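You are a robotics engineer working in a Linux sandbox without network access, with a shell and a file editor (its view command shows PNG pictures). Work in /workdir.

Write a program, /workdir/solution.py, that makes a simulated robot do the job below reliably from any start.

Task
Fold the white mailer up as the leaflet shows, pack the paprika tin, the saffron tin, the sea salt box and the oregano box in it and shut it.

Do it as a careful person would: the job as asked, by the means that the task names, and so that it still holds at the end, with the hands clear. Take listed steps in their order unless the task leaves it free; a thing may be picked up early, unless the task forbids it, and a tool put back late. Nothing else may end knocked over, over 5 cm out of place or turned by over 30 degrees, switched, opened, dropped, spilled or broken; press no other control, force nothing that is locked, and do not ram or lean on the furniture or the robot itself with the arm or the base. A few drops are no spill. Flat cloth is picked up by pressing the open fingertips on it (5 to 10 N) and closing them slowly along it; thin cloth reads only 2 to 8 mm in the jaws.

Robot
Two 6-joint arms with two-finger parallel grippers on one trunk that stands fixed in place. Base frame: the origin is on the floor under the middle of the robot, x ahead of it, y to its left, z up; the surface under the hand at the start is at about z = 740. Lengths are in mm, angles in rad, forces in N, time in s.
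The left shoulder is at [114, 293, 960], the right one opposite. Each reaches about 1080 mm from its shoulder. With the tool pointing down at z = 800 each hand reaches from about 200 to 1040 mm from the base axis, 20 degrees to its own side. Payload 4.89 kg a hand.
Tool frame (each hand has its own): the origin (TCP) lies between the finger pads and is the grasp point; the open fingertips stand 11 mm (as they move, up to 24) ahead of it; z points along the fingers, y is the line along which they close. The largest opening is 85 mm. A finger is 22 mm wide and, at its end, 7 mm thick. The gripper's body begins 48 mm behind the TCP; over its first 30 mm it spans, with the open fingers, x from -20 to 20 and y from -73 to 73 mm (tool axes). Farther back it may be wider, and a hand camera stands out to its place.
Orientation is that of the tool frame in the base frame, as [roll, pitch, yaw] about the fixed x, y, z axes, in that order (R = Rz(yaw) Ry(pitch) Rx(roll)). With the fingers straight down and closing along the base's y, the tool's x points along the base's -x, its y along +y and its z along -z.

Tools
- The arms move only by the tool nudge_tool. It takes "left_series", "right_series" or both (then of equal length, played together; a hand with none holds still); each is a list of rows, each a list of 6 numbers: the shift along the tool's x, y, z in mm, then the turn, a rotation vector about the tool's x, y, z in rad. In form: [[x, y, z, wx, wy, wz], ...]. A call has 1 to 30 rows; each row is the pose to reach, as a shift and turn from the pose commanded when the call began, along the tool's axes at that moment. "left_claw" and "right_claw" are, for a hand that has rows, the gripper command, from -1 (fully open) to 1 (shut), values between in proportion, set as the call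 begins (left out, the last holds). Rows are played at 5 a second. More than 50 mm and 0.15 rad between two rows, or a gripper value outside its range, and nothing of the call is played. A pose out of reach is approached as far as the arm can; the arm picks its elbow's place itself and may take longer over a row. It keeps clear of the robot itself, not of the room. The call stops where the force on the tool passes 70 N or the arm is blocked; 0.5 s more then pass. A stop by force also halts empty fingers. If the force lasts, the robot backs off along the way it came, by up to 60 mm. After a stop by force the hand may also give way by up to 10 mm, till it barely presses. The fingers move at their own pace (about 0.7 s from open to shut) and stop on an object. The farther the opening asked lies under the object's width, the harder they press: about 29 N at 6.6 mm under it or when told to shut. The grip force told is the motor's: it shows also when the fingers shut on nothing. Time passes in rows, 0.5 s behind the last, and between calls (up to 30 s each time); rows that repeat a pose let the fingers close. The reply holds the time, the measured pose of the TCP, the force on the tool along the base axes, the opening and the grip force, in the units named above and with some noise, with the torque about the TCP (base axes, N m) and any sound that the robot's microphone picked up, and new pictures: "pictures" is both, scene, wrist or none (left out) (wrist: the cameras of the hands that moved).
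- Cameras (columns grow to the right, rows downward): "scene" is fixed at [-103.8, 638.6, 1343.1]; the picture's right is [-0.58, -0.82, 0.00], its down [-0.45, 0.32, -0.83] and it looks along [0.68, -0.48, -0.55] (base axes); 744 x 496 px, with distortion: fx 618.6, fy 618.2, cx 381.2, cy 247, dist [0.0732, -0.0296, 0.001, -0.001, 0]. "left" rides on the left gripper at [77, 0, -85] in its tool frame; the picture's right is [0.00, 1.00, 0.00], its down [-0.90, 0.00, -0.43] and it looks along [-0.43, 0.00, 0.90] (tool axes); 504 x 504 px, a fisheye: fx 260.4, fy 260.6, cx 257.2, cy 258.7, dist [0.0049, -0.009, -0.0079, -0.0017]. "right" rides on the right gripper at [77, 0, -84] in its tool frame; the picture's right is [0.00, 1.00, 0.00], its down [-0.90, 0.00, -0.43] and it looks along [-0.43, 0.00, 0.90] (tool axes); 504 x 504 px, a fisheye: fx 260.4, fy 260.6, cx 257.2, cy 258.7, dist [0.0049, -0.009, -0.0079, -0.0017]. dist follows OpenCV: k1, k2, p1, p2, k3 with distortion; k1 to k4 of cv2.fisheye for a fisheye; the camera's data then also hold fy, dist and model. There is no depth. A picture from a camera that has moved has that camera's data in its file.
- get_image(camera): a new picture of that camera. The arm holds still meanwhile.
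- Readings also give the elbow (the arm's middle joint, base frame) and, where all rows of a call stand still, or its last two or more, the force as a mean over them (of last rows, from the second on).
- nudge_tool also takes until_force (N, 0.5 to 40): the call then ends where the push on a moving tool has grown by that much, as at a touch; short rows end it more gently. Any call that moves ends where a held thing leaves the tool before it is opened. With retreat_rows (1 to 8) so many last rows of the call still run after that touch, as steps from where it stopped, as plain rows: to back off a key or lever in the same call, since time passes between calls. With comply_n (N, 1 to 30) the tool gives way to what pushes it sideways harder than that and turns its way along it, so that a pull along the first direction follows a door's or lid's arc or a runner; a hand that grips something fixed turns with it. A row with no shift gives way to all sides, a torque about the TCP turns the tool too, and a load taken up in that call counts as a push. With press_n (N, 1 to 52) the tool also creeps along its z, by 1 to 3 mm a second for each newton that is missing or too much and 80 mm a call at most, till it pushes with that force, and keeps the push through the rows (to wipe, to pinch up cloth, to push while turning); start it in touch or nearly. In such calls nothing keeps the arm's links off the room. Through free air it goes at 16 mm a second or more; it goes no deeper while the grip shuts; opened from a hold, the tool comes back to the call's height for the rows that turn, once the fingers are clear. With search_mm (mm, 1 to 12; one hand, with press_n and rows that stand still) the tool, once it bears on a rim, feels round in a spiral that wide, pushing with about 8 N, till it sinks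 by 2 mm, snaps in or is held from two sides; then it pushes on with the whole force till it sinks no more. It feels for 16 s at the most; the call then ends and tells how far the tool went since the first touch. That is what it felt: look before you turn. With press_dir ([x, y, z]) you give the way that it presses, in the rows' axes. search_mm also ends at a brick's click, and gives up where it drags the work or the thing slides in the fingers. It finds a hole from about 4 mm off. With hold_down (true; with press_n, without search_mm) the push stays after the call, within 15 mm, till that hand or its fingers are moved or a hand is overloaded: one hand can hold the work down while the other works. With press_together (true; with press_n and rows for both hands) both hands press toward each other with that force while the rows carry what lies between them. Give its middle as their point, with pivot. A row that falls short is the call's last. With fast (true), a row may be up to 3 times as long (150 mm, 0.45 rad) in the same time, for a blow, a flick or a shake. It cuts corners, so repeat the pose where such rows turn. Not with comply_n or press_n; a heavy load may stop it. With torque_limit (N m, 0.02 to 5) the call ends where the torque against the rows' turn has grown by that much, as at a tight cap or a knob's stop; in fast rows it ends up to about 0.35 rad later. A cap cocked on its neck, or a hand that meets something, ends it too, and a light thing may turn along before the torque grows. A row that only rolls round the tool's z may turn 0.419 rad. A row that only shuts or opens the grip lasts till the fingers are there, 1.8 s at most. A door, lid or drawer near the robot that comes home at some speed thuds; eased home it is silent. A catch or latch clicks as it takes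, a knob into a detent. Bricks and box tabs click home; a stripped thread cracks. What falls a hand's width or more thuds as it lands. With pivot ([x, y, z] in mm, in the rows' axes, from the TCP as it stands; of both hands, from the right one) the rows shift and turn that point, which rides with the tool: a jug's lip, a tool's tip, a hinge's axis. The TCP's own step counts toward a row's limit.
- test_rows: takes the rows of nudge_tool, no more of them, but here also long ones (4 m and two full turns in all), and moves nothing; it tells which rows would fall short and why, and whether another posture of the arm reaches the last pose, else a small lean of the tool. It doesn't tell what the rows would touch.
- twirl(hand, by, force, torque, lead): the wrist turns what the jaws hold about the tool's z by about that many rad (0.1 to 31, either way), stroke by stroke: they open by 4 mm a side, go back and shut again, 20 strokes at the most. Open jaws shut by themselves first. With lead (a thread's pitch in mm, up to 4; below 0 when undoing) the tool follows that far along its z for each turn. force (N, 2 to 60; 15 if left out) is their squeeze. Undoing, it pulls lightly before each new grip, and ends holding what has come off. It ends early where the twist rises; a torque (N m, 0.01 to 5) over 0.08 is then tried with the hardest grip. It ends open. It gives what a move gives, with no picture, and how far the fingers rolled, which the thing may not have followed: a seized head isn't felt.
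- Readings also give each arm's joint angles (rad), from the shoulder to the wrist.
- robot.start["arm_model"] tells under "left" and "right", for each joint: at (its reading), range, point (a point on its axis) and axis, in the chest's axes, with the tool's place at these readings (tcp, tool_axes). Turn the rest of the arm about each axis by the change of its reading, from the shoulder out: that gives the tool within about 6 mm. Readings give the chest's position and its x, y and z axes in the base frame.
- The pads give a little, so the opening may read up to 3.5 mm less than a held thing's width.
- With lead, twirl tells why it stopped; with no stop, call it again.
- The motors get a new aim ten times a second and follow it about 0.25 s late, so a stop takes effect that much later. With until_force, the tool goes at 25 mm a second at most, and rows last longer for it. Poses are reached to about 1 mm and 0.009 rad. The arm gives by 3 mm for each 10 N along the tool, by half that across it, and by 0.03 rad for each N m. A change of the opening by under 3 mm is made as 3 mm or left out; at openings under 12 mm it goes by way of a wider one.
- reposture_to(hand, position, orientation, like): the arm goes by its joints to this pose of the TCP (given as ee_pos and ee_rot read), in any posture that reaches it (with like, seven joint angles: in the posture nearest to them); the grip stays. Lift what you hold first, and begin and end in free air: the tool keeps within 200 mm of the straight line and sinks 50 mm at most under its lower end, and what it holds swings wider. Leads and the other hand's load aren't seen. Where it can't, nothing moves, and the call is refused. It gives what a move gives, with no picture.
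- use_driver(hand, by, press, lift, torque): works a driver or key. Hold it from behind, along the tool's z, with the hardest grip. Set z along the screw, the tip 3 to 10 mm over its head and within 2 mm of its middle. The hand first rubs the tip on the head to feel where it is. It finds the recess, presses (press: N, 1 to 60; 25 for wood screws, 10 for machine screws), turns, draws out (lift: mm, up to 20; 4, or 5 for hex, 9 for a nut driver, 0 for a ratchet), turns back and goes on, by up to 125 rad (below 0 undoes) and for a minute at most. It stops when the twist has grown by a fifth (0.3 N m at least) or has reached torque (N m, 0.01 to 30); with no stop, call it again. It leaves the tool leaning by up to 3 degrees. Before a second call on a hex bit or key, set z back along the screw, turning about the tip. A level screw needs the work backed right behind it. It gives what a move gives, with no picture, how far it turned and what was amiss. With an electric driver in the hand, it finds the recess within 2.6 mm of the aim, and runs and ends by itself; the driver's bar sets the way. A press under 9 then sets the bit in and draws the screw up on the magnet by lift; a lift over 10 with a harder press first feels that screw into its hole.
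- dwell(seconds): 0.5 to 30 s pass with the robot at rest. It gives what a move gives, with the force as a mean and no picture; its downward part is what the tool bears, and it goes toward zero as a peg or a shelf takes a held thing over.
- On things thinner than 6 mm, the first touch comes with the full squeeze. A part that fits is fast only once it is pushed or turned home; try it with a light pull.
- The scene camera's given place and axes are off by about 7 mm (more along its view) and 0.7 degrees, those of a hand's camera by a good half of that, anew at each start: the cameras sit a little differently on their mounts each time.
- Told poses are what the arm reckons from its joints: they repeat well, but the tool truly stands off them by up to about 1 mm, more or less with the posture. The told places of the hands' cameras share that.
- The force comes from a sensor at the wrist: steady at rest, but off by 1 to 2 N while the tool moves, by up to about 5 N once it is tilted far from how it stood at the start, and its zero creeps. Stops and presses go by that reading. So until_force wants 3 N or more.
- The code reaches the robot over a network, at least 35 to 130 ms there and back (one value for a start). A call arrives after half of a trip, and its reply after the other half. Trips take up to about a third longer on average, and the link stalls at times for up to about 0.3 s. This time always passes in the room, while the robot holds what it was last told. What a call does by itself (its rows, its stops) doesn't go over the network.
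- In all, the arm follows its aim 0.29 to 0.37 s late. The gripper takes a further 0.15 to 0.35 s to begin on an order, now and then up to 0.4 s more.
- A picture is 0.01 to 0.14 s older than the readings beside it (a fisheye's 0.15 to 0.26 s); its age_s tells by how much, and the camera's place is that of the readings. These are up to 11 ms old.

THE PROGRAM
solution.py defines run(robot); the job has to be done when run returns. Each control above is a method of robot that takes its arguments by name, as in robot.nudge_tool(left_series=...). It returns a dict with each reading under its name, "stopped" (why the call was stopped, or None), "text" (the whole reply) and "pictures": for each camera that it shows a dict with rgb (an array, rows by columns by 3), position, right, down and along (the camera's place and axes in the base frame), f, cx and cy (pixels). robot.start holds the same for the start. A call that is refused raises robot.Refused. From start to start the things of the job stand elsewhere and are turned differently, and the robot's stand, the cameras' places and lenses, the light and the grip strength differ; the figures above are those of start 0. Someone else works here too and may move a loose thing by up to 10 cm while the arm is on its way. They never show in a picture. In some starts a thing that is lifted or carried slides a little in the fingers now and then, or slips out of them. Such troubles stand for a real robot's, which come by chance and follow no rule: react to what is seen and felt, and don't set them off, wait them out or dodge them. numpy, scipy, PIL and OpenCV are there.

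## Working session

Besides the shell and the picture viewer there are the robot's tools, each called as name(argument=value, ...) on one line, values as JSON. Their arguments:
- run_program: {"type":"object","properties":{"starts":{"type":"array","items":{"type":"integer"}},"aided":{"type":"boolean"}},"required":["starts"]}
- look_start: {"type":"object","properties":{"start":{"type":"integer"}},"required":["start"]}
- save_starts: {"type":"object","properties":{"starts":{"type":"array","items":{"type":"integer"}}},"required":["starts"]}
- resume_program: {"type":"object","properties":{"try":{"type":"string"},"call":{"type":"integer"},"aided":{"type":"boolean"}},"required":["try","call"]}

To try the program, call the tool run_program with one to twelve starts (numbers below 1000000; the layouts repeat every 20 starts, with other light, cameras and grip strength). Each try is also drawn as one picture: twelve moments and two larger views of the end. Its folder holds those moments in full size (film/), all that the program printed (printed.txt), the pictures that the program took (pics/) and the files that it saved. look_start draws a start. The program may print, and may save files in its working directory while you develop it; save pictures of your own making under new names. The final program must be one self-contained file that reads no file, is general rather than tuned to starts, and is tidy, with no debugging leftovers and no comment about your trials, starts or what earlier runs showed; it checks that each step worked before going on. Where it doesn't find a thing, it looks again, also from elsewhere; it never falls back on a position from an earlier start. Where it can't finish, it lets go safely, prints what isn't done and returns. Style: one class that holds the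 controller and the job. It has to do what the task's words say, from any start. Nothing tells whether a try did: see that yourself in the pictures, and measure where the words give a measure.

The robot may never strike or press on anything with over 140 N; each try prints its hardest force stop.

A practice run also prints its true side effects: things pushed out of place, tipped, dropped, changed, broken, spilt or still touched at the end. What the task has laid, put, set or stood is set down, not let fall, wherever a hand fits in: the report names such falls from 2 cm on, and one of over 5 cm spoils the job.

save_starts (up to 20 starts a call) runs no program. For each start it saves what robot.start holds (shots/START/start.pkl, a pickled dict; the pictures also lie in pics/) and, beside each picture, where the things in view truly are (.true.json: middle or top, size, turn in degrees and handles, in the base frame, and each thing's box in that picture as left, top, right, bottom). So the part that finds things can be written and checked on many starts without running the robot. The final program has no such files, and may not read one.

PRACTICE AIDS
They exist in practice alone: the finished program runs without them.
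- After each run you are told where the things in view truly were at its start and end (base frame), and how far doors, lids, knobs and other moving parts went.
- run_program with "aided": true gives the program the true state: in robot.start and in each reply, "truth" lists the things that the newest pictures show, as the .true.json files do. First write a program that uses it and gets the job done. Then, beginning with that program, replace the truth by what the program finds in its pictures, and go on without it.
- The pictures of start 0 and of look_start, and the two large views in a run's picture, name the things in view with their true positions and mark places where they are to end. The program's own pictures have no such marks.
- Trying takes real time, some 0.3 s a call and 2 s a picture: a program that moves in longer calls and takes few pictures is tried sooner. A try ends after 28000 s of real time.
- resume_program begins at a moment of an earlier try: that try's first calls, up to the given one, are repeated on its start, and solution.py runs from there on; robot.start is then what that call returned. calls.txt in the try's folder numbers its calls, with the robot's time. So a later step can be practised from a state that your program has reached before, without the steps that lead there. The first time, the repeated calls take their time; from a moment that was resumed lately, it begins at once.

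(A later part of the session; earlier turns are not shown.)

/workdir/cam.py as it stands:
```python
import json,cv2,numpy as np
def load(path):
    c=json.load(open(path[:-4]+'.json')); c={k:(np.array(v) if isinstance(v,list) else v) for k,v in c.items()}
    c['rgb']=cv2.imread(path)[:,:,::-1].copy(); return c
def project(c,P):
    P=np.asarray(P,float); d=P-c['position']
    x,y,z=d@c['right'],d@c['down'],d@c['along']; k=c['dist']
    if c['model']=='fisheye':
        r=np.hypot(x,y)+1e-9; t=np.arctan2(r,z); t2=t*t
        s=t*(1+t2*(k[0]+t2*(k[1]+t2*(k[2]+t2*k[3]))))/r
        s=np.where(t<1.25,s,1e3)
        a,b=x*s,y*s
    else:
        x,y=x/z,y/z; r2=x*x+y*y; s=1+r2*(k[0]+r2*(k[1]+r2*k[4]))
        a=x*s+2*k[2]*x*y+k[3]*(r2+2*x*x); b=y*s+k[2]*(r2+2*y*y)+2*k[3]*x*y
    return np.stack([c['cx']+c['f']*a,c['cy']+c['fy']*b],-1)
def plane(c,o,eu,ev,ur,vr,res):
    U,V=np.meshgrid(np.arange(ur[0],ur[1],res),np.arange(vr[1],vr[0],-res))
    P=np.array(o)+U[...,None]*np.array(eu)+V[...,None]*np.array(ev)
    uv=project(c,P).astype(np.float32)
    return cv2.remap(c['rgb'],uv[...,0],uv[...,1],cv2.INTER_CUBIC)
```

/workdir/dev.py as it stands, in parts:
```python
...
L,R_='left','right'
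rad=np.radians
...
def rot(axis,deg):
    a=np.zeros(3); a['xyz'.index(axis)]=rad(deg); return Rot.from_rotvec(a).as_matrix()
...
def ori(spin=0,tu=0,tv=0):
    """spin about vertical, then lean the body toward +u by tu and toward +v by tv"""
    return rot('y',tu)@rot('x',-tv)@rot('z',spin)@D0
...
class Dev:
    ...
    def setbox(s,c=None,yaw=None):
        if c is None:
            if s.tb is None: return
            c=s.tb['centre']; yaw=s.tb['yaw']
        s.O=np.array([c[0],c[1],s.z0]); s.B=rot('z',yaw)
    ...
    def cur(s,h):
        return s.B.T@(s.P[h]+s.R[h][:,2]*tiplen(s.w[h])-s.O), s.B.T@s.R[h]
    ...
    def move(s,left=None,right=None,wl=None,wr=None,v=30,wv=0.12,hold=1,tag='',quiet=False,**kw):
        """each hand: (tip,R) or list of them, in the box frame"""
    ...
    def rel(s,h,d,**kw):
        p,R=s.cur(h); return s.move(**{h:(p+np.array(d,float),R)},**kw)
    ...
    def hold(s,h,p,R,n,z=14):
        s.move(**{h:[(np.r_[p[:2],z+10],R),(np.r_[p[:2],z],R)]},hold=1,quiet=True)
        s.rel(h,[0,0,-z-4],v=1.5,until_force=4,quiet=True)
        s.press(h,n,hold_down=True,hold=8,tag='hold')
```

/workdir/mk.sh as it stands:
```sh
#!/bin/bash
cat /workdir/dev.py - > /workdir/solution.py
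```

View /workdir/v/a.png

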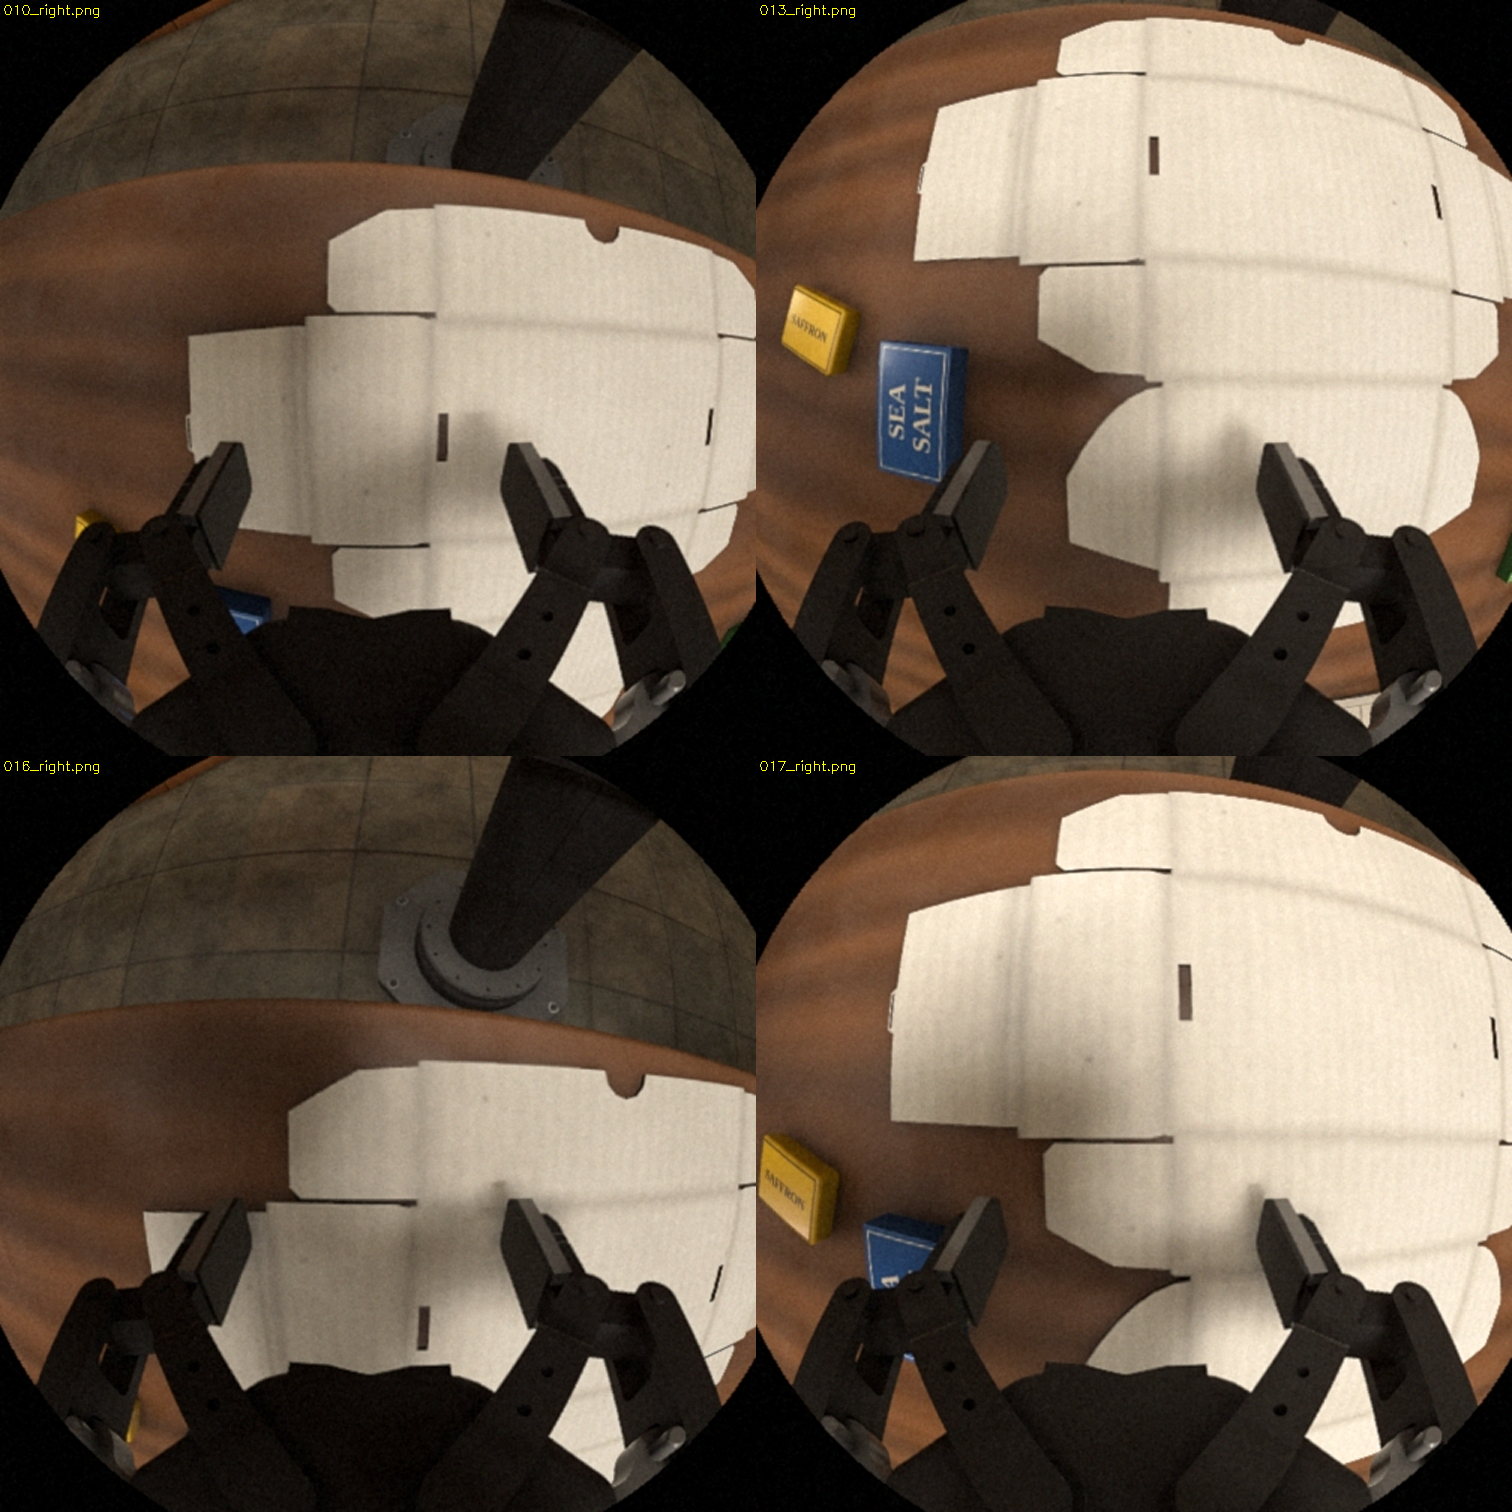

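```bash
cd /workdir; cat > fit0.py <<'EOF'
from cam import *
import glob
from scipy.optimize import least_squares
from scipy.spatial.transform import Rotation as Rot
from scipy.ndimage import map_coordinates, gaussian_filter
fs=sorted(glob.glob('runs/014_start15/pics/*_right.png'))[1:]
cs=[load(f) for f in fs]
G=[gaussian_filter(c['rgb'][...,2].astype(float),0.6) for c in cs]
# straight segments of the right half
segs={'front':((14,-103.5),(82,-103.5)),'feT':((88,-102),(107,-101)),'feC':((111,-100),(131,-88)),'feE':((133,-85),(133,-60)),'oF':((135,-52.5),(140,-52.5)),
'iF':((146,-48.5),(197,-45.5)),'iE1':((199.6,-43),(199.6,-14)),'iE2':((199.6,14),(199.6,43)),'iB':((197,45.5),(146,48.5)),'oB':((140,52.5),(135,52.5)),
'beE':((133,60),(133,85)),'beC':((131,88),(111,100)),'beT':((107,101),(97,101.5)),'wE':((124,155),(124,183)),'wT':((122,186),(81,198)),'tS':((73,208),(73,230)),'tE':((50,250),(5,250))}
N=list(segs); S0=np.array([segs[n] for n in N],float)
d=S0[:,1]-S0[:,0]; nr=np.stack([d[:,1],-d[:,0]],1); nr/=np.linalg.norm(nr,axis=1)[:,None]
def pts(x):
    S=S0+x[9:].reshape(-1,2,1)*nr[:,None]
    P=[];Nn=[]
    for s,n in zip(S,nr):
        k=max(3,int(np.linalg.norm(S0[len(P)//2][1]-S0[len(P)//2][0])/2.5)); t=np.linspace(0,1,k)[:,None]; p=s[0]+(s[1]-s[0])*t
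        for m in (1,-1): P.append(p*[m,1]); Nn.append(np.tile(n*[m,1],(k,1)))
    return np.vstack(P),np.vstack(Nn),S
def cor(c,x):
    R=np.column_stack([c['right'],c['down'],c['along']]); R2=R@Rot.from_rotvec(x[3:6]/200).as_matrix()
    return dict(c,position=c['position']+R@x[6:9],right=R2[:,0],down=R2[:,1],along=R2[:,2])
def W(x,P):
    a=np.radians(x[2]); return np.c_[x[0]+P[:,0]*np.cos(a)-P[:,1]*np.sin(a),x[1]+P[:,0]*np.sin(a)+P[:,1]*np.cos(a),np.full(len(P),742.7)]
x=np.zeros(9+2*len(N)); x[:3]=459,-85,-86
for it,rng in enumerate((16,10,6,4,3,3)):
    P,Nn,S=pts(x); obs=[]
    for c,g in zip(cs,G):
        k=cor(c,x); a=project(k,W(x,P)); T=Nn[:,::-1]*[1,-1]; t=project(k,W(x,P+T*.5))-a; b=project(k,W(x,P+Nn*.5))-a
        n=t[:,::-1]*[1,-1]; n/=np.linalg.norm(n,axis=1)[:,None]; n*=np.sign((n*b).sum(1))[:,None]
        o=np.arange(-rng,rng+.01,.25); q=a[:,None]+n[:,None]*o[None,:,None]
        f=lambda q: map_coordinates(g,[q[...,1],q[...,0]],order=1)
        gr=f(q-n[:,None]*.7)-f(q+n[:,None]*.7); j=gr.argmax(1); e=q[np.arange(len(a)),j]
        out=map_coordinates(c['rgb'][...,0].astype(float),(e+n*4).T[::-1],order=1)
        ok=(np.hypot(*(a-252).T)<235)&(gr.max(1)>25)&(j>0)&(j<len(o)-1)&(out>45)
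        obs.append((ok,e[ok],n[ok]))
    def res(x):
        P=W(x,pts(x)[0]); return np.concatenate([((project(cor(c,x),P[ok])-e)*n).sum(1) for c,(ok,e,n) in zip(cs,obs)]+[x[9:]*(3 if it<2 else .05),[(x[9]+x[10])*5]])
    r=least_squares(res,x,loss='soft_l1',f_scale=.5); x=r.x
    print(it,np.round(x[:9],2),np.median(abs(r.fun)),len(r.fun))
for n,s in zip(N,pts(x)[2]): print(n,np.round(s,1).tolist())
a=np.radians(x[2]); eu=np.array([np.cos(a),np.sin(a),0]); ev=np.array([-np.sin(a),np.cos(a),0])
ims=[]
for i,vr in ((9,(-110,110)),(6,(60,260))):
    im=plane(cor(cs[i],x),[x[0],x[1],742.7],eu,ev,(0,210),vr,0.25).copy()
    for u in range(0,210,10): cv2.line(im,(u*4,0),(u*4,900),(0,160,160),1); cv2.putText(im,str(u),(u*4,12),0,0.4,(0,0,255))
    for v in range(vr[0],vr[1],10): cv2.line(im,(0,(vr[1]-v)*4),(900,(vr[1]-v)*4),(0,160,160),1); cv2.putText(im,str(v),(2,(vr[1]-v)*4),0,0.4,(0,0,255))
    ims.append(cv2.copyMakeBorder(im,0,880-im.shape[0],0,0,0))
cv2.imwrite('v/a.png',np.hstack(ims)[:,:,::-1])
EOF
python3 fit0.py
```

```text
0 [ 4.5948e+02 -8.3450e+01 -8.6070e+01 -1.8000e-01  1.3000e+00 -6.5000e-01
  3.2000e+00  2.8700e+00 -3.1500e+00] 0.17759542961272023 2243
1 [ 4.5948e+02 -8.3400e+01 -8.6080e+01 -1.4000e-01  1.2800e+00 -6.7000e-01
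  3.2700e+00  2.9200e+00 -3.0700e+00] 0.19866199074447888 2296
2 [ 4.5868e+02 -8.3450e+01 -8.6080e+01 -1.3000e-01  1.2600e+00 -6.7000e-01
  3.3000e+00  2.9100e+00 -3.0800e+00] 0.2183914299326118 2278
3 [ 4.5868e+02 -8.3450e+01 -8.6080e+01 -1.1000e-01  1.2700e+00 -6.7000e-01
  3.2900e+00  2.9200e+00 -3.0700e+00] 0.23036827308237515 2268
4 [ 4.5868e+02 -8.3450e+01 -8.6080e+01 -1.1000e-01  1.2600e+00 -6.7000e-01
  3.3000e+00  2.9200e+00 -3.0700e+00] 0.23985531447108072 2268
5 [ 4.5868e+02 -8.3450e+01 -8.6080e+01 -1.1000e-01  1.2700e+00 -6.7000e-01
  3.2800e+00  2.9200e+00 -3.0700e+00] 0.24051131468914222 2268
front [[14.0, -103.5], [82.0, -103.5]]
feT [[88.0, -101.3], [106.9, -100.0]]
feC [[110.1, -98.5], [130.4, -87.0]]
feE [[132.6, -85.0], [132.7, -60.0]]
oF [[135.0, -52.0], [140.0, -51.9]]
iF [[146.0, -47.9], [197.0, -44.9]]
iE1 [[199.6, -43.0], [199.6, -14.0]]
iE2 [[199.6, 14.0], [199.5, 43.0]]
iB [[197.1, 47.4], [146.1, 50.2]]
oB [[140.0, 54.4], [135.0, 54.4]]
beE [[132.6, 60.0], [132.7, 85.0]]
beC [[131.4, 88.7], [111.2, 100.4]]
beT [[107.1, 102.4], [97.1, 103.1]]
wE [[121.2, 155.0], [121.2, 183.0]]
wT [[121.3, 183.7], [81.1, 198.2]]
tS [[72.6, 208.0], [72.8, 230.0]]
tE [[50.0, 252.8], [5.0, 252.9]]
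```

View /workdir/v/a.png

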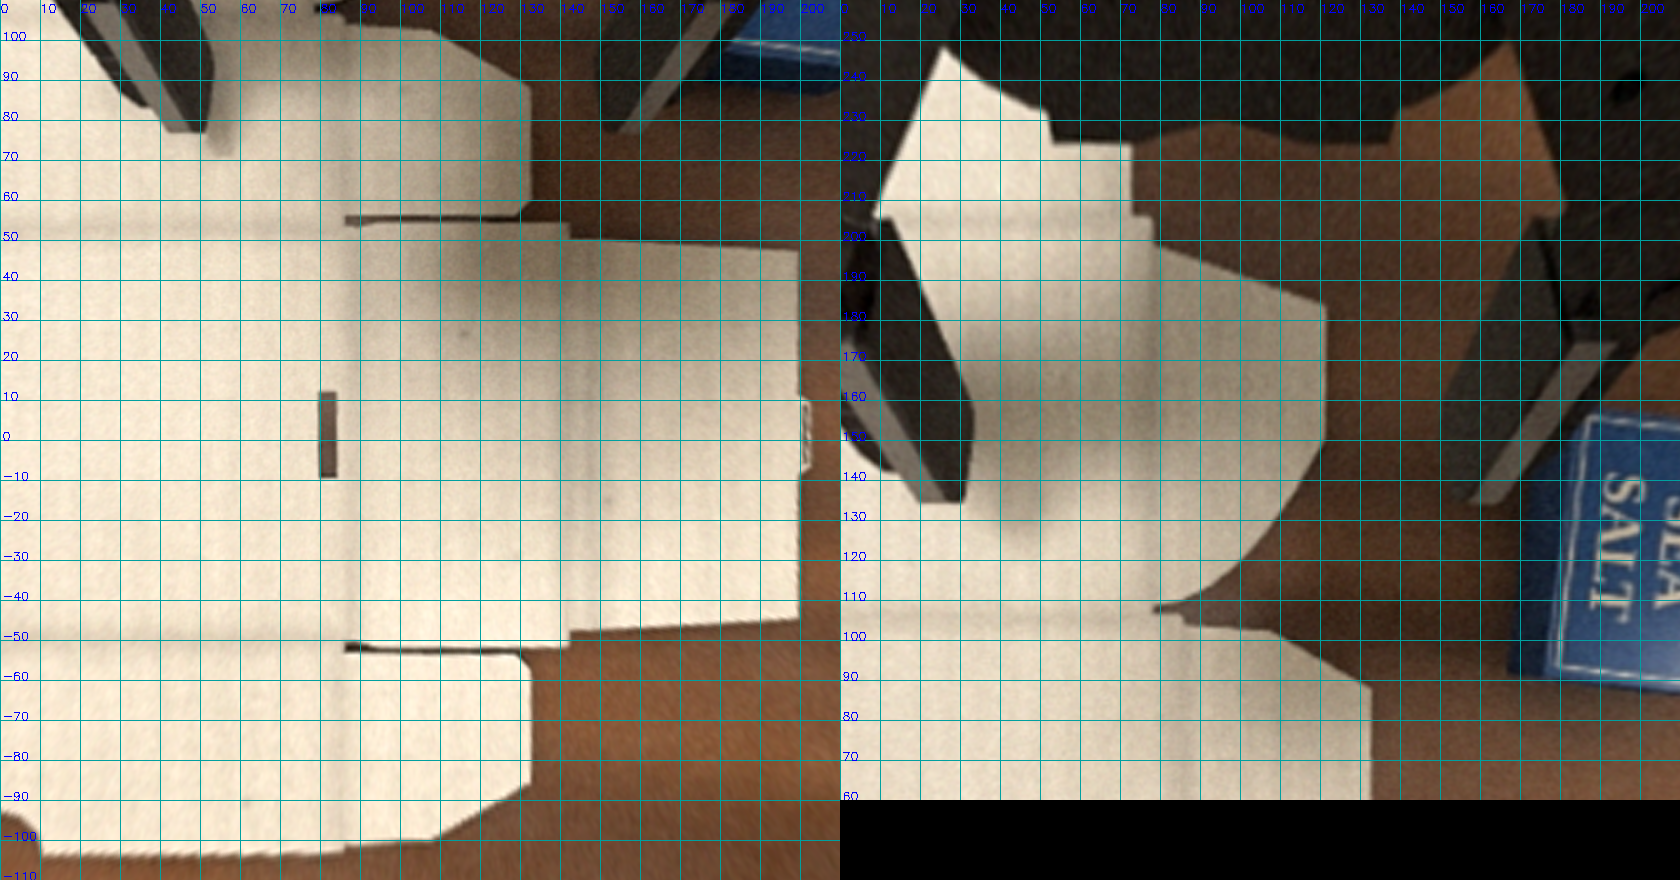

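```bash
cd /workdir; cat >> dev.py <<'EOF'
    def exact(s):
        """box pose from all flat pivots of the truth"""
        PV={'back wall':(0,51.5),'front wall':(0,-51.5),'left outer wall':(-88.3,0),'right outer wall':(88.3,0)}
        for n,p,k in (('left inner wall',(-148,0),('Lo',)),('right inner wall',(148,0),('Ro',)),('left wall top',(-141.2,0),('Lo',)),('right wall top',(141.2,0),('Ro',)),('lid',(0,104.6),('B',)),('tuck flap',(0,204.2),('B','lid'))):
            if all(abs(s.ang.get(x,0))<2 for x in k): PV[n]=p
        A=[(0,0)];Bq=[s.tb['centre'][:2]]
        for n,p in PV.items():
            if 'white mailer '+n in s.T: A.append(p); Bq.append(s.T['white mailer '+n]['pivot'][:2])
        A=np.array(A,float);Bq=np.array(Bq,float); a=A-A.mean(0); b=Bq-Bq.mean(0); y0=rad(s.tb['yaw'])
        H=a.T@b+1e4*np.array([[np.cos(y0),np.sin(y0)],[0,0]]); y=np.arctan2(H[0,1]-H[1,0],H[0,0]+H[1,1])
        c=Bq.mean(0)-rot('z',np.degrees(y))[:2,:2]@A.mean(0); s.setbox(c,np.degrees(y)); print('   box',np.round(c,1),round(np.degrees(y),1))
EOF
./mk.sh <<'EOF'
def run(robot):
    s=Dev(robot); s.exact()
    V=ori()
    s.move(left=([-140,0,60],ori(90,-20,0)),right=([0,200,120],ori(0)),wl=70,wr=0,quiet=True)
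    s.hold(L,[-135,0],ori(90,-20,0),30)
    s.move(right=[([0,272,60],V),([0,272,4],V)],hold=2,pictures='wrist')
    s.rel(R_,[0,0,-7],v=0.5,until_force=3,tag='table')
    s.rel(R_,[0,0,0.3],hold=2,tag='table')
    s.rel(R_,[0,-15,0],v=1,until_force=3,tag='edge')
    p0=s.cur(R_)[0]
    s.rel(R_,[0,-3,0],hold=3,tag='pre')
    def at(a,pre): return p0+np.array([0,(200-pre)*np.cos(rad(a))-200,(200-pre)*np.sin(rad(a))])
    for a,pre in ((4,3.3),(10,3.5),(20,4.2),(30,4.8),(40,5),(50,5),(60,5)):
        s.move(right=(at(a,pre),V),v=8,hold=0,pictures='wrist',tag=f'a{a}')
EOF
```

```text
(no output)
```

run_program(starts=[9], aided=true)

```text
start 9: the program ran to its end; ended at 34 s after 16 calls; force stops 0; side effects: kit box left roll is still touched; picture: runs/015_start9/film.png
truly, at the start (base frame, mm): white mailer middle [537.0, 98.0, 741.0], turned -94.0 degrees; paprika tin middle [496.0, 457.0, 749.0], turned 2.0 degrees; white mailer inside top [541.0, 97.0, 743.0], turned -94.0 degrees; saffron tin middle [468.0, -190.0, 748.0], turned 79.0 degrees; sea salt box middle [644.0, -163.0, 749.0], turned 106.0 degrees; oregano box middle [632.0, 428.0, 749.0], turned 28.0 degrees; white mailer right inner wall middle [526.0, -76.0, 741.0], turned to -0.0 degrees (shut 90.0, open 0.0); white mailer right wall top middle [528.0, -47.0, 741.0], turned to -0.0 degrees (shut 90.0, open 0.0); white mailer right outer wall middle [530.0, -17.0, 741.0], turned to -0.0 degrees (shut 90.0, open 0.0); white mailer left inner wall middle [548.0, 271.0, 741.0], turned to -0.0 degrees (shut 90.0, open 0.0); white mailer right back ear middle [607.0, -14.0, 741.0], turned to 0.0 degrees (shut 90.0, open 0.0); white mailer left wall top middle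 [546.0, 242.0, 741.0], turned to -0.0 degrees (shut 90.0, open 0.0); white mailer right front ear middle [454.0, -5.0, 741.0], turned to -0.0 degrees (shut 90.0, open 0.0); white mailer left outer wall middle [544.0, 213.0, 741.0], turned to -0.0 degrees (shut 90.0, open 0.0); white mailer right lid wing middle [686.0, -8.0, 741.0], turned to 0.0 degrees (shut 90.0, open 0.0); white mailer left front ear middle [467.0, 210.0, 741.0], turned to -0.0 degrees (shut 90.0, open 0.0)
truly, at the end (base frame, mm): white mailer middle [536.0, 98.0, 742.0], turned -94.0 degrees; paprika tin middle [496.0, 457.0, 749.0], turned 2.0 degrees; white mailer inside top [540.0, 98.0, 743.0], turned -94.0 degrees; saffron tin middle [468.0, -190.0, 748.0], turned 79.0 degrees; sea salt box middle [644.0, -163.0, 749.0], turned 106.0 degrees; oregano box middle [632.0, 428.0, 749.0], turned 28.0 degrees; white mailer left wall top middle [546.0, 243.0, 741.0], turned to -0.1 degrees (shut 90.0, open 0.0); white mailer left outer wall middle [544.0, 213.0, 742.0], turned to -0.9 degrees (shut 90.0, open 0.0); white mailer left inner wall middle [548.0, 271.0, 742.0], turned to 1.2 degrees (shut 90.0, open 0.0); white mailer left back ear middle [620.0, 200.0, 742.0], turned to -0.0 degrees (shut 90.0, open 0.0); white mailer left front ear middle [467.0, 210.0, 742.0], turned to 0.5 degrees (shut 90.0, open 0.0); white mailer left lid wing middle [697.0, 183.0, 749.0], turned to -0.0 degrees (shut 90.0, open 0.0); white mailer back wall middle [614.0, 93.0, 742.0], turned to 0.3 degrees (shut 90.0, open 0.0); white mailer front wall middle [459.0, 103.0, 742.0], turned to 0.0 degrees (shut 90.0, open 0.0); white mailer lid middle [690.0, 87.0, 749.0], turned to 7.3 degrees (shut 90.0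, open 0.0); white mailer tuck flap middle [762.0, 82.0, 759.0], turned to 0.6 degrees (shut 90.0, open 0.0)
truly, parts that move: white mailer right inner wall turns from 90 (shut) to 0 (open) degrees: -0 at the start, -0 to -0 on the way, -0 at the end; white mailer right wall top turns from 90 (shut) to 0 (open) degrees: -0 at the start, -0 to -0 on the way, -0 at the end; white mailer right outer wall turns from 90 (shut) to 0 (open) degrees: -0 at the start, -0 to -0 on the way, -0 at the end; white mailer left inner wall turns from 90 (shut) to 0 (open) degrees: -0 at the start, -0 to 1.2 on the way, 1.2 at the end; white mailer right back ear turns from 90 (shut) to 0 (open) degrees: 0 at the start, 0 to 0 on the way, 0 at the end; white mailer left wall top turns from 90 (shut) to 0 (open) degrees: -0 at the start, -0.7 to -0 on the way, -0.1 at the end; white mailer right front ear turns from 90 (shut) to 0 (open) degrees: -0 at the start, -0 to -0 on the way, -0 at the end; white mailer left outer wall turns from 90 (shut) to 0 (open) degrees: -0 at the start, -1 to 0.3 on the way, -0.9 at the end
   box [537.1  98. ] -93.6
hold      t=10 L [-135.4, 1.0, 5.6] F[2.3, -3.9, 26.1] w73 R [0.5, 199.6, 120.7] F[0.5, 0.2, -0.2] w0
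      Li=1 Lt=-1 box=[537.0, 98.0, 742.0],-94.0,0
          t=13 L [-135.4, 1.1, 5.6] F[1.7, -3.6, 29.6] w73 R [0.3, 271.9, 5.3] F[0.0, 0.6, -0.2] w0
      Li=1 Lt=-1 box=[537.0, 98.0, 742.0],-94.0,0
table     t=16 L [-135.5, 1.1, 5.6] F[1.4, -3.6, 29.4] w73 R [0.6, 272.4, -0.1] F[-0.1, 0.7, 1.4] w0 STOP:stopped in row 14 (right hand): the force on the tool changed by as much as was asked; the
      Li=1 Lt=-1 box=[537.0, 98.0, 742.0],-94.0,0
table     t=17 L [-135.5, 1.1, 5.6] F[1.6, -3.5, 29.5] w73 R [0.2, 272.6, 0.3] F[0.3, 0.2, 0.3] w0
      Li=1 Lt=-1 box=[537.0, 98.0, 742.0],-94.0,0
edge      t=21 L [-135.5, 1.1, 5.6] F[1.3, -3.7, 29.5] w73 R [0.3, 262.0, -0.0] F[0.2, 0.7, -0.1] w0 STOP:stopped in row 13 (right hand): the force on the tool changed by as much as was asked; the
      Li=1 Lt=-1 box=[537.0, 98.0, 742.0],-94.0,0
pre       t=22 L [-135.5, 0.9, 5.6] F[1.1, -3.9, 29.7] w73 R [1.5, 261.1, 0.8] F[1.0, 6.0, -0.3] w0
      Li=1 Lt=-1 box=[536.0, 98.0, 742.0],-94.0,0
a4        t=23 L [-135.5, 0.9, 5.6] F[1.1, -4.1, 30.0] w73 R [1.5, 260.5, 14.8] F[2.1, 6.5, -0.8] w0
      Li=1 Lt=-1 lid=3 box=[536.0, 98.0, 742.0],-94.0,0
a10       t=24 L [-135.6, 0.8, 5.6] F[0.9, -4.0, 29.6] w73 R [1.6, 257.9, 34.6] F[2.0, 4.8, -0.5] w0
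      Li=1 Lt=-1 lid=6 tuck=1 box=[536.0, 98.0, 742.0],-94.0,0
a20       t=26 L [-135.6, 0.8, 5.6] F[1.1, -3.9, 29.3] w73 R [1.8, 248.0, 67.8] F[1.7, 5.7, 0.4] w0
      Li=1 Lt=-1 lid=12 tuck=4 box=[536.0, 98.0, 742.0],-94.0,0
a30       t=28 L [-135.6, 0.8, 5.6] F[1.0, -3.9, 29.3] w73 R [1.6, 232.5, 98.1] F[0.2, 3.4, -0.3] w0
      Li=1 Lt=-1 lid=19 tuck=5 box=[536.0, 98.0, 742.0],-94.0,0
a40       t=30 L [-135.6, 0.8, 5.6] F[0.7, -3.6, 29.1] w73 R [0.2, 211.4, 124.9] F[0.4, 1.9, -0.3] w0
      Li=1 Lt=-1 B=16 lid=30 tuck=5 LFe=0 box=[536.0, 98.0, 742.0],-94.0,1
a50       t=32 L [-135.7, 0.8, 5.6] F[0.7, -3.7, 29.2] w73 R [0.3, 188.2, 149.0] F[-0.1, 0.4, -0.6] w0
      Li=1 Lo=-1 lid=7 tuck=1 LFe=0 box=[536.0, 98.0, 742.0],-94.0,0
a60       t=34 L [-135.7, 0.8, 5.6] F[0.5, -3.7, 29.1] w73 R [-0.5, 160.4, 168.7] F[0.2, 0.6, -0.2] w0
      Li=1 Lo=-1 lid=7 tuck=1 LFe=0 box=[536.0, 98.0, 742.0],-94.0,0
```

```bash
cd /workdir; ls; cat dev.py; cat mk.sh; ls runs
```

```text
cam.py
dev.py
fit0.py
mk.sh
mont.py
pics
runs
shots
solution.py
start0
v
import numpy as np, cv2, os, sys, json
from scipy.spatial.transform import Rotation as Rot
L,R_='left','right'
rad=np.radians
def frame(z, y):
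    z=np.array(z,float); z/=np.linalg.norm(z); y=np.array(y,float); y=y-z*(y@z); y/=np.linalg.norm(y)
    return np.column_stack([np.cross(y,z),y,z])
def rot(axis,deg):
    a=np.zeros(3); a['xyz'.index(axis)]=rad(deg); return Rot.from_rotvec(a).as_matrix()
def tiplen(w): return 11+np.sqrt(57.5**2-(w/2-5.7)**2)-44.1
def claw(w): return float(np.clip(1-2*w/85,-1,1))
# tool down in the box frame: camera on the -v side, fingers close along u
D0=frame([0,0,-1],[-1,0,0])
def ori(spin=0,tu=0,tv=0):
    """spin about vertical, then lean the body toward +u by tu and toward +v by tv"""
    return rot('y',tu)@rot('x',-tv)@rot('z',spin)@D0
SH={'left inner wall':'Li','left wall top':'Lt','left outer wall':'Lo','right inner wall':'Ri','right wall top':'Rt','right outer wall':'Ro','front wall':'F','back wall':'B','lid':'lid','tuck flap':'tuck','left front ear':'LFe','right front ear':'RFe','left back ear':'LBe','right back ear':'RBe','left lid wing':'Lw','right lid wing':'Rw'}
class Dev:
    def __init__(s, robot):
        s.r=robot; s.last=robot.start; s.P={}; s.R={}; s.w={}
        for h in (L,R_): s.sync(h); s.w[h]=s.last[h+'_width']
        s.ang={}; s.z0=740.; s.tb=None
        s.note(s.last); s.setbox()
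    def sync(s,h):
        s.P[h]=np.array(s.last[h+'_ee_pos'],float); s.R[h]=Rot.from_euler('xyz',s.last[h+'_ee_rot']).as_matrix()
    def note(s,rep):
        s.last=rep; t=rep.get('truth'); s.fresh={}
        if not t: return
        th=t['things'] if isinstance(t,dict) else t
        s.T={x['name']:x for x in th}
        for x in th:
            n=x['name'].replace('white mailer ','')
            if n in SH: s.ang[SH[n]]=x['now']; s.fresh[SH[n]]=x['now']
            if x['name']=='white mailer': s.tb=x
    def setbox(s,c=None,yaw=None):
        if c is None:
            if s.tb is None: return
            c=s.tb['centre']; yaw=s.tb['yaw']
        s.O=np.array([c[0],c[1],s.z0]); s.B=rot('z',yaw)
    def tip(s,h):
        p=np.array(s.last[h+'_ee_pos']); R=Rot.from_euler('xyz',s.last[h+'_ee_rot']).as_matrix()
        return s.B.T@(p+R[:,2]*tiplen(s.last[h+'_width'])-s.O)
    def cur(s,h):
        return s.B.T@(s.P[h]+s.R[h][:,2]*tiplen(s.w[h])-s.O), s.B.T@s.R[h]
    def show(s,tag=''):
        o=f"{tag:10s}t={s.last['time_s']:.0f}"
        for h in (L,R_):
            f=s.last.get(h+'_mean force',s.last[h+'_force'])
            o+=f" {h[0].upper()} {np.round(s.tip(h),1).tolist()} F{np.round(s.B.T@f,1).tolist()} w{s.last[h+'_width']:.0f}"
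        if s.last.get('stopped'): o+=' STOP:'+str(s.last['stopped'])[:90]
        for l in s.last['text'].split('\n'):
            if not l.startswith(('stopped in','left_','right_','time_s','chest','left joints','right joints')): o+=' |'+l[:200]
        if s.fresh: o+='\n      '+' '.join(f'{k}={s.fresh[k]:.0f}' for k in SH.values() if k in s.fresh and abs(s.fresh[k])>=0.5)+f" box={s.tb['centre']},{s.tb['yaw']},{s.tb['tilt']}"
        print(o)
    def move(s,left=None,right=None,wl=None,wr=None,v=30,wv=0.12,hold=1,tag='',quiet=False,**kw):
        """each hand: (tip,R) or list of them, in the box frame"""
        W={}
        for h,way,w in ((L,left,wl),(R_,right,wr)):
            if w is not None:
                if way is None: 
                    p=s.B.T@(s.P[h]+s.R[h][:,2]*tiplen(w)-s.O); way=(p,s.B.T@s.R[h])
                s.w[h]=w; kw[h+'_claw']=claw(w)
            if way is None: continue
            if isinstance(way,tuple): way=[way]
            W[h]=[(s.P[h],s.R[h])]+[(s.O+s.B@(np.array(p,float)-R[:,2]*tiplen(s.w[h])),s.B@R) for p,R in way]
        m=max(len(x) for x in W.values())
        for h in W: W[h]+= [W[h][-1]]*(m-len(W[h]))
        rows={h:[] for h in W}
        for i in range(m-1):
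            n=1; seg={}
            for h in W:
                (p0,R0),(p1,R1)=W[h][i],W[h][i+1]; w=Rot.from_matrix(R0.T@R1).as_rotvec(); seg[h]=(p0,R0,p1-p0,w)
                n=max(n,int(np.ceil(max(np.linalg.norm(p1-p0)/v,np.linalg.norm(w)/wv))))
            for h,(p0,R0,d,w) in seg.items():
                for k in range(1,n+1): rows[h].append((p0+d*k/n,R0@Rot.from_rotvec(w*k/n).as_matrix()))
        for h in rows: rows[h]+=[rows[h][-1]]*hold
        N=len(next(iter(rows.values()))); pics=kw.pop('pictures',None)
        for a in range(0,N,30):
            args=dict(kw)
            for h in rows:
                args[h+'_series']=[[float(x) for x in np.r_[s.R[h].T@(p-s.P[h]),Rot.from_matrix(s.R[h].T@R).as_rotvec()]] for p,R in rows[h][a:a+30]]
            if pics and a+30>=N: args['pictures']=pics
            s.note(s.r.nudge_tool(**args))
            for h in rows:
                s.P[h],s.R[h]=rows[h][a:a+30][-1]
                if s.last['stopped'] or 'press_n' in kw or 'comply_n' in kw: s.sync(h)
            if s.last['stopped']: break
        if not quiet: s.show(tag)
        return s.last
    def rel(s,h,d,**kw):
        p,R=s.cur(h); return s.move(**{h:(p+np.array(d,float),R)},**kw)
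    def look(s,*cams,tag='look'):
        out=[]
        for c in cams:
            rep=s.r.get_image(camera=c); keep=s.last; s.note(rep); out.append(rep)
            if 'left_ee_pos' not in rep: s.last=keep
            print(tag,c,' '.join(f'{k}={s.fresh[k]:.0f}' for k in SH.values() if k in s.fresh), s.tb['centre'],s.tb['yaw'],s.tb['tilt'])
        return out
    def press(s,h,n,d=(0,0,-1),way=None,hold=4,**kw):
        p,R=s.cur(h)
        return s.move(**{h:way if way is not None else (p,R)},hold=hold,press_n=n,press_dir=[float(x) for x in R.T@np.array(d,float)],**kw)
    def release(s,h,up=25,d=None,**kw):
        s.rel(h,[0,0,up] if d is None else d,v=10,hold=2,quiet=True,**kw); s.sync(h)
    def hold(s,h,p,R,n,z=14):
        s.move(**{h:[(np.r_[p[:2],z+10],R),(np.r_[p[:2],z],R)]},hold=1,quiet=True)
        s.rel(h,[0,0,-z-4],v=1.5,until_force=4,quiet=True)
        s.press(h,n,hold_down=True,hold=8,tag='hold')
    def exact(s):
        """box pose from all flat pivots of the truth"""
        PV={'back wall':(0,51.5),'front wall':(0,-51.5),'left outer wall':(-88.3,0),'right outer wall':(88.3,0)}
        for n,p,k in (('left inner wall',(-148,0),('Lo',)),('right inner wall',(148,0),('Ro',)),('left wall top',(-141.2,0),('Lo',)),('right wall top',(141.2,0),('Ro',)),('lid',(0,104.6),('B',)),('tuck flap',(0,204.2),('B','lid'))):
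            if all(abs(s.ang.get(x,0))<2 for x in k): PV[n]=p
        A=[(0,0)];Bq=[s.tb['centre'][:2]]
        for n,p in PV.items():
            if 'white mailer '+n in s.T: A.append(p); Bq.append(s.T['white mailer '+n]['pivot'][:2])
        A=np.array(A,float);Bq=np.array(Bq,float); a=A-A.mean(0); b=Bq-Bq.mean(0); y0=rad(s.tb['yaw'])
        H=a.T@b+1e4*np.array([[np.cos(y0),np.sin(y0)],[0,0]]); y=np.arctan2(H[0,1]-H[1,0],H[0,0]+H[1,1])
        c=Bq.mean(0)-rot('z',np.degrees(y))[:2,:2]@A.mean(0); s.setbox(c,np.degrees(y)); print('   box',np.round(c,1),round(np.degrees(y),1))
#!/bin/bash
cat /workdir/dev.py - > /workdir/solution.py
002_start0
003_start5
004_start5
005_start5
006_start5
007_start5
008_start5
009_start5
010_start5
011_start5
012_start5
013_start5
014_start15
015_start9
```

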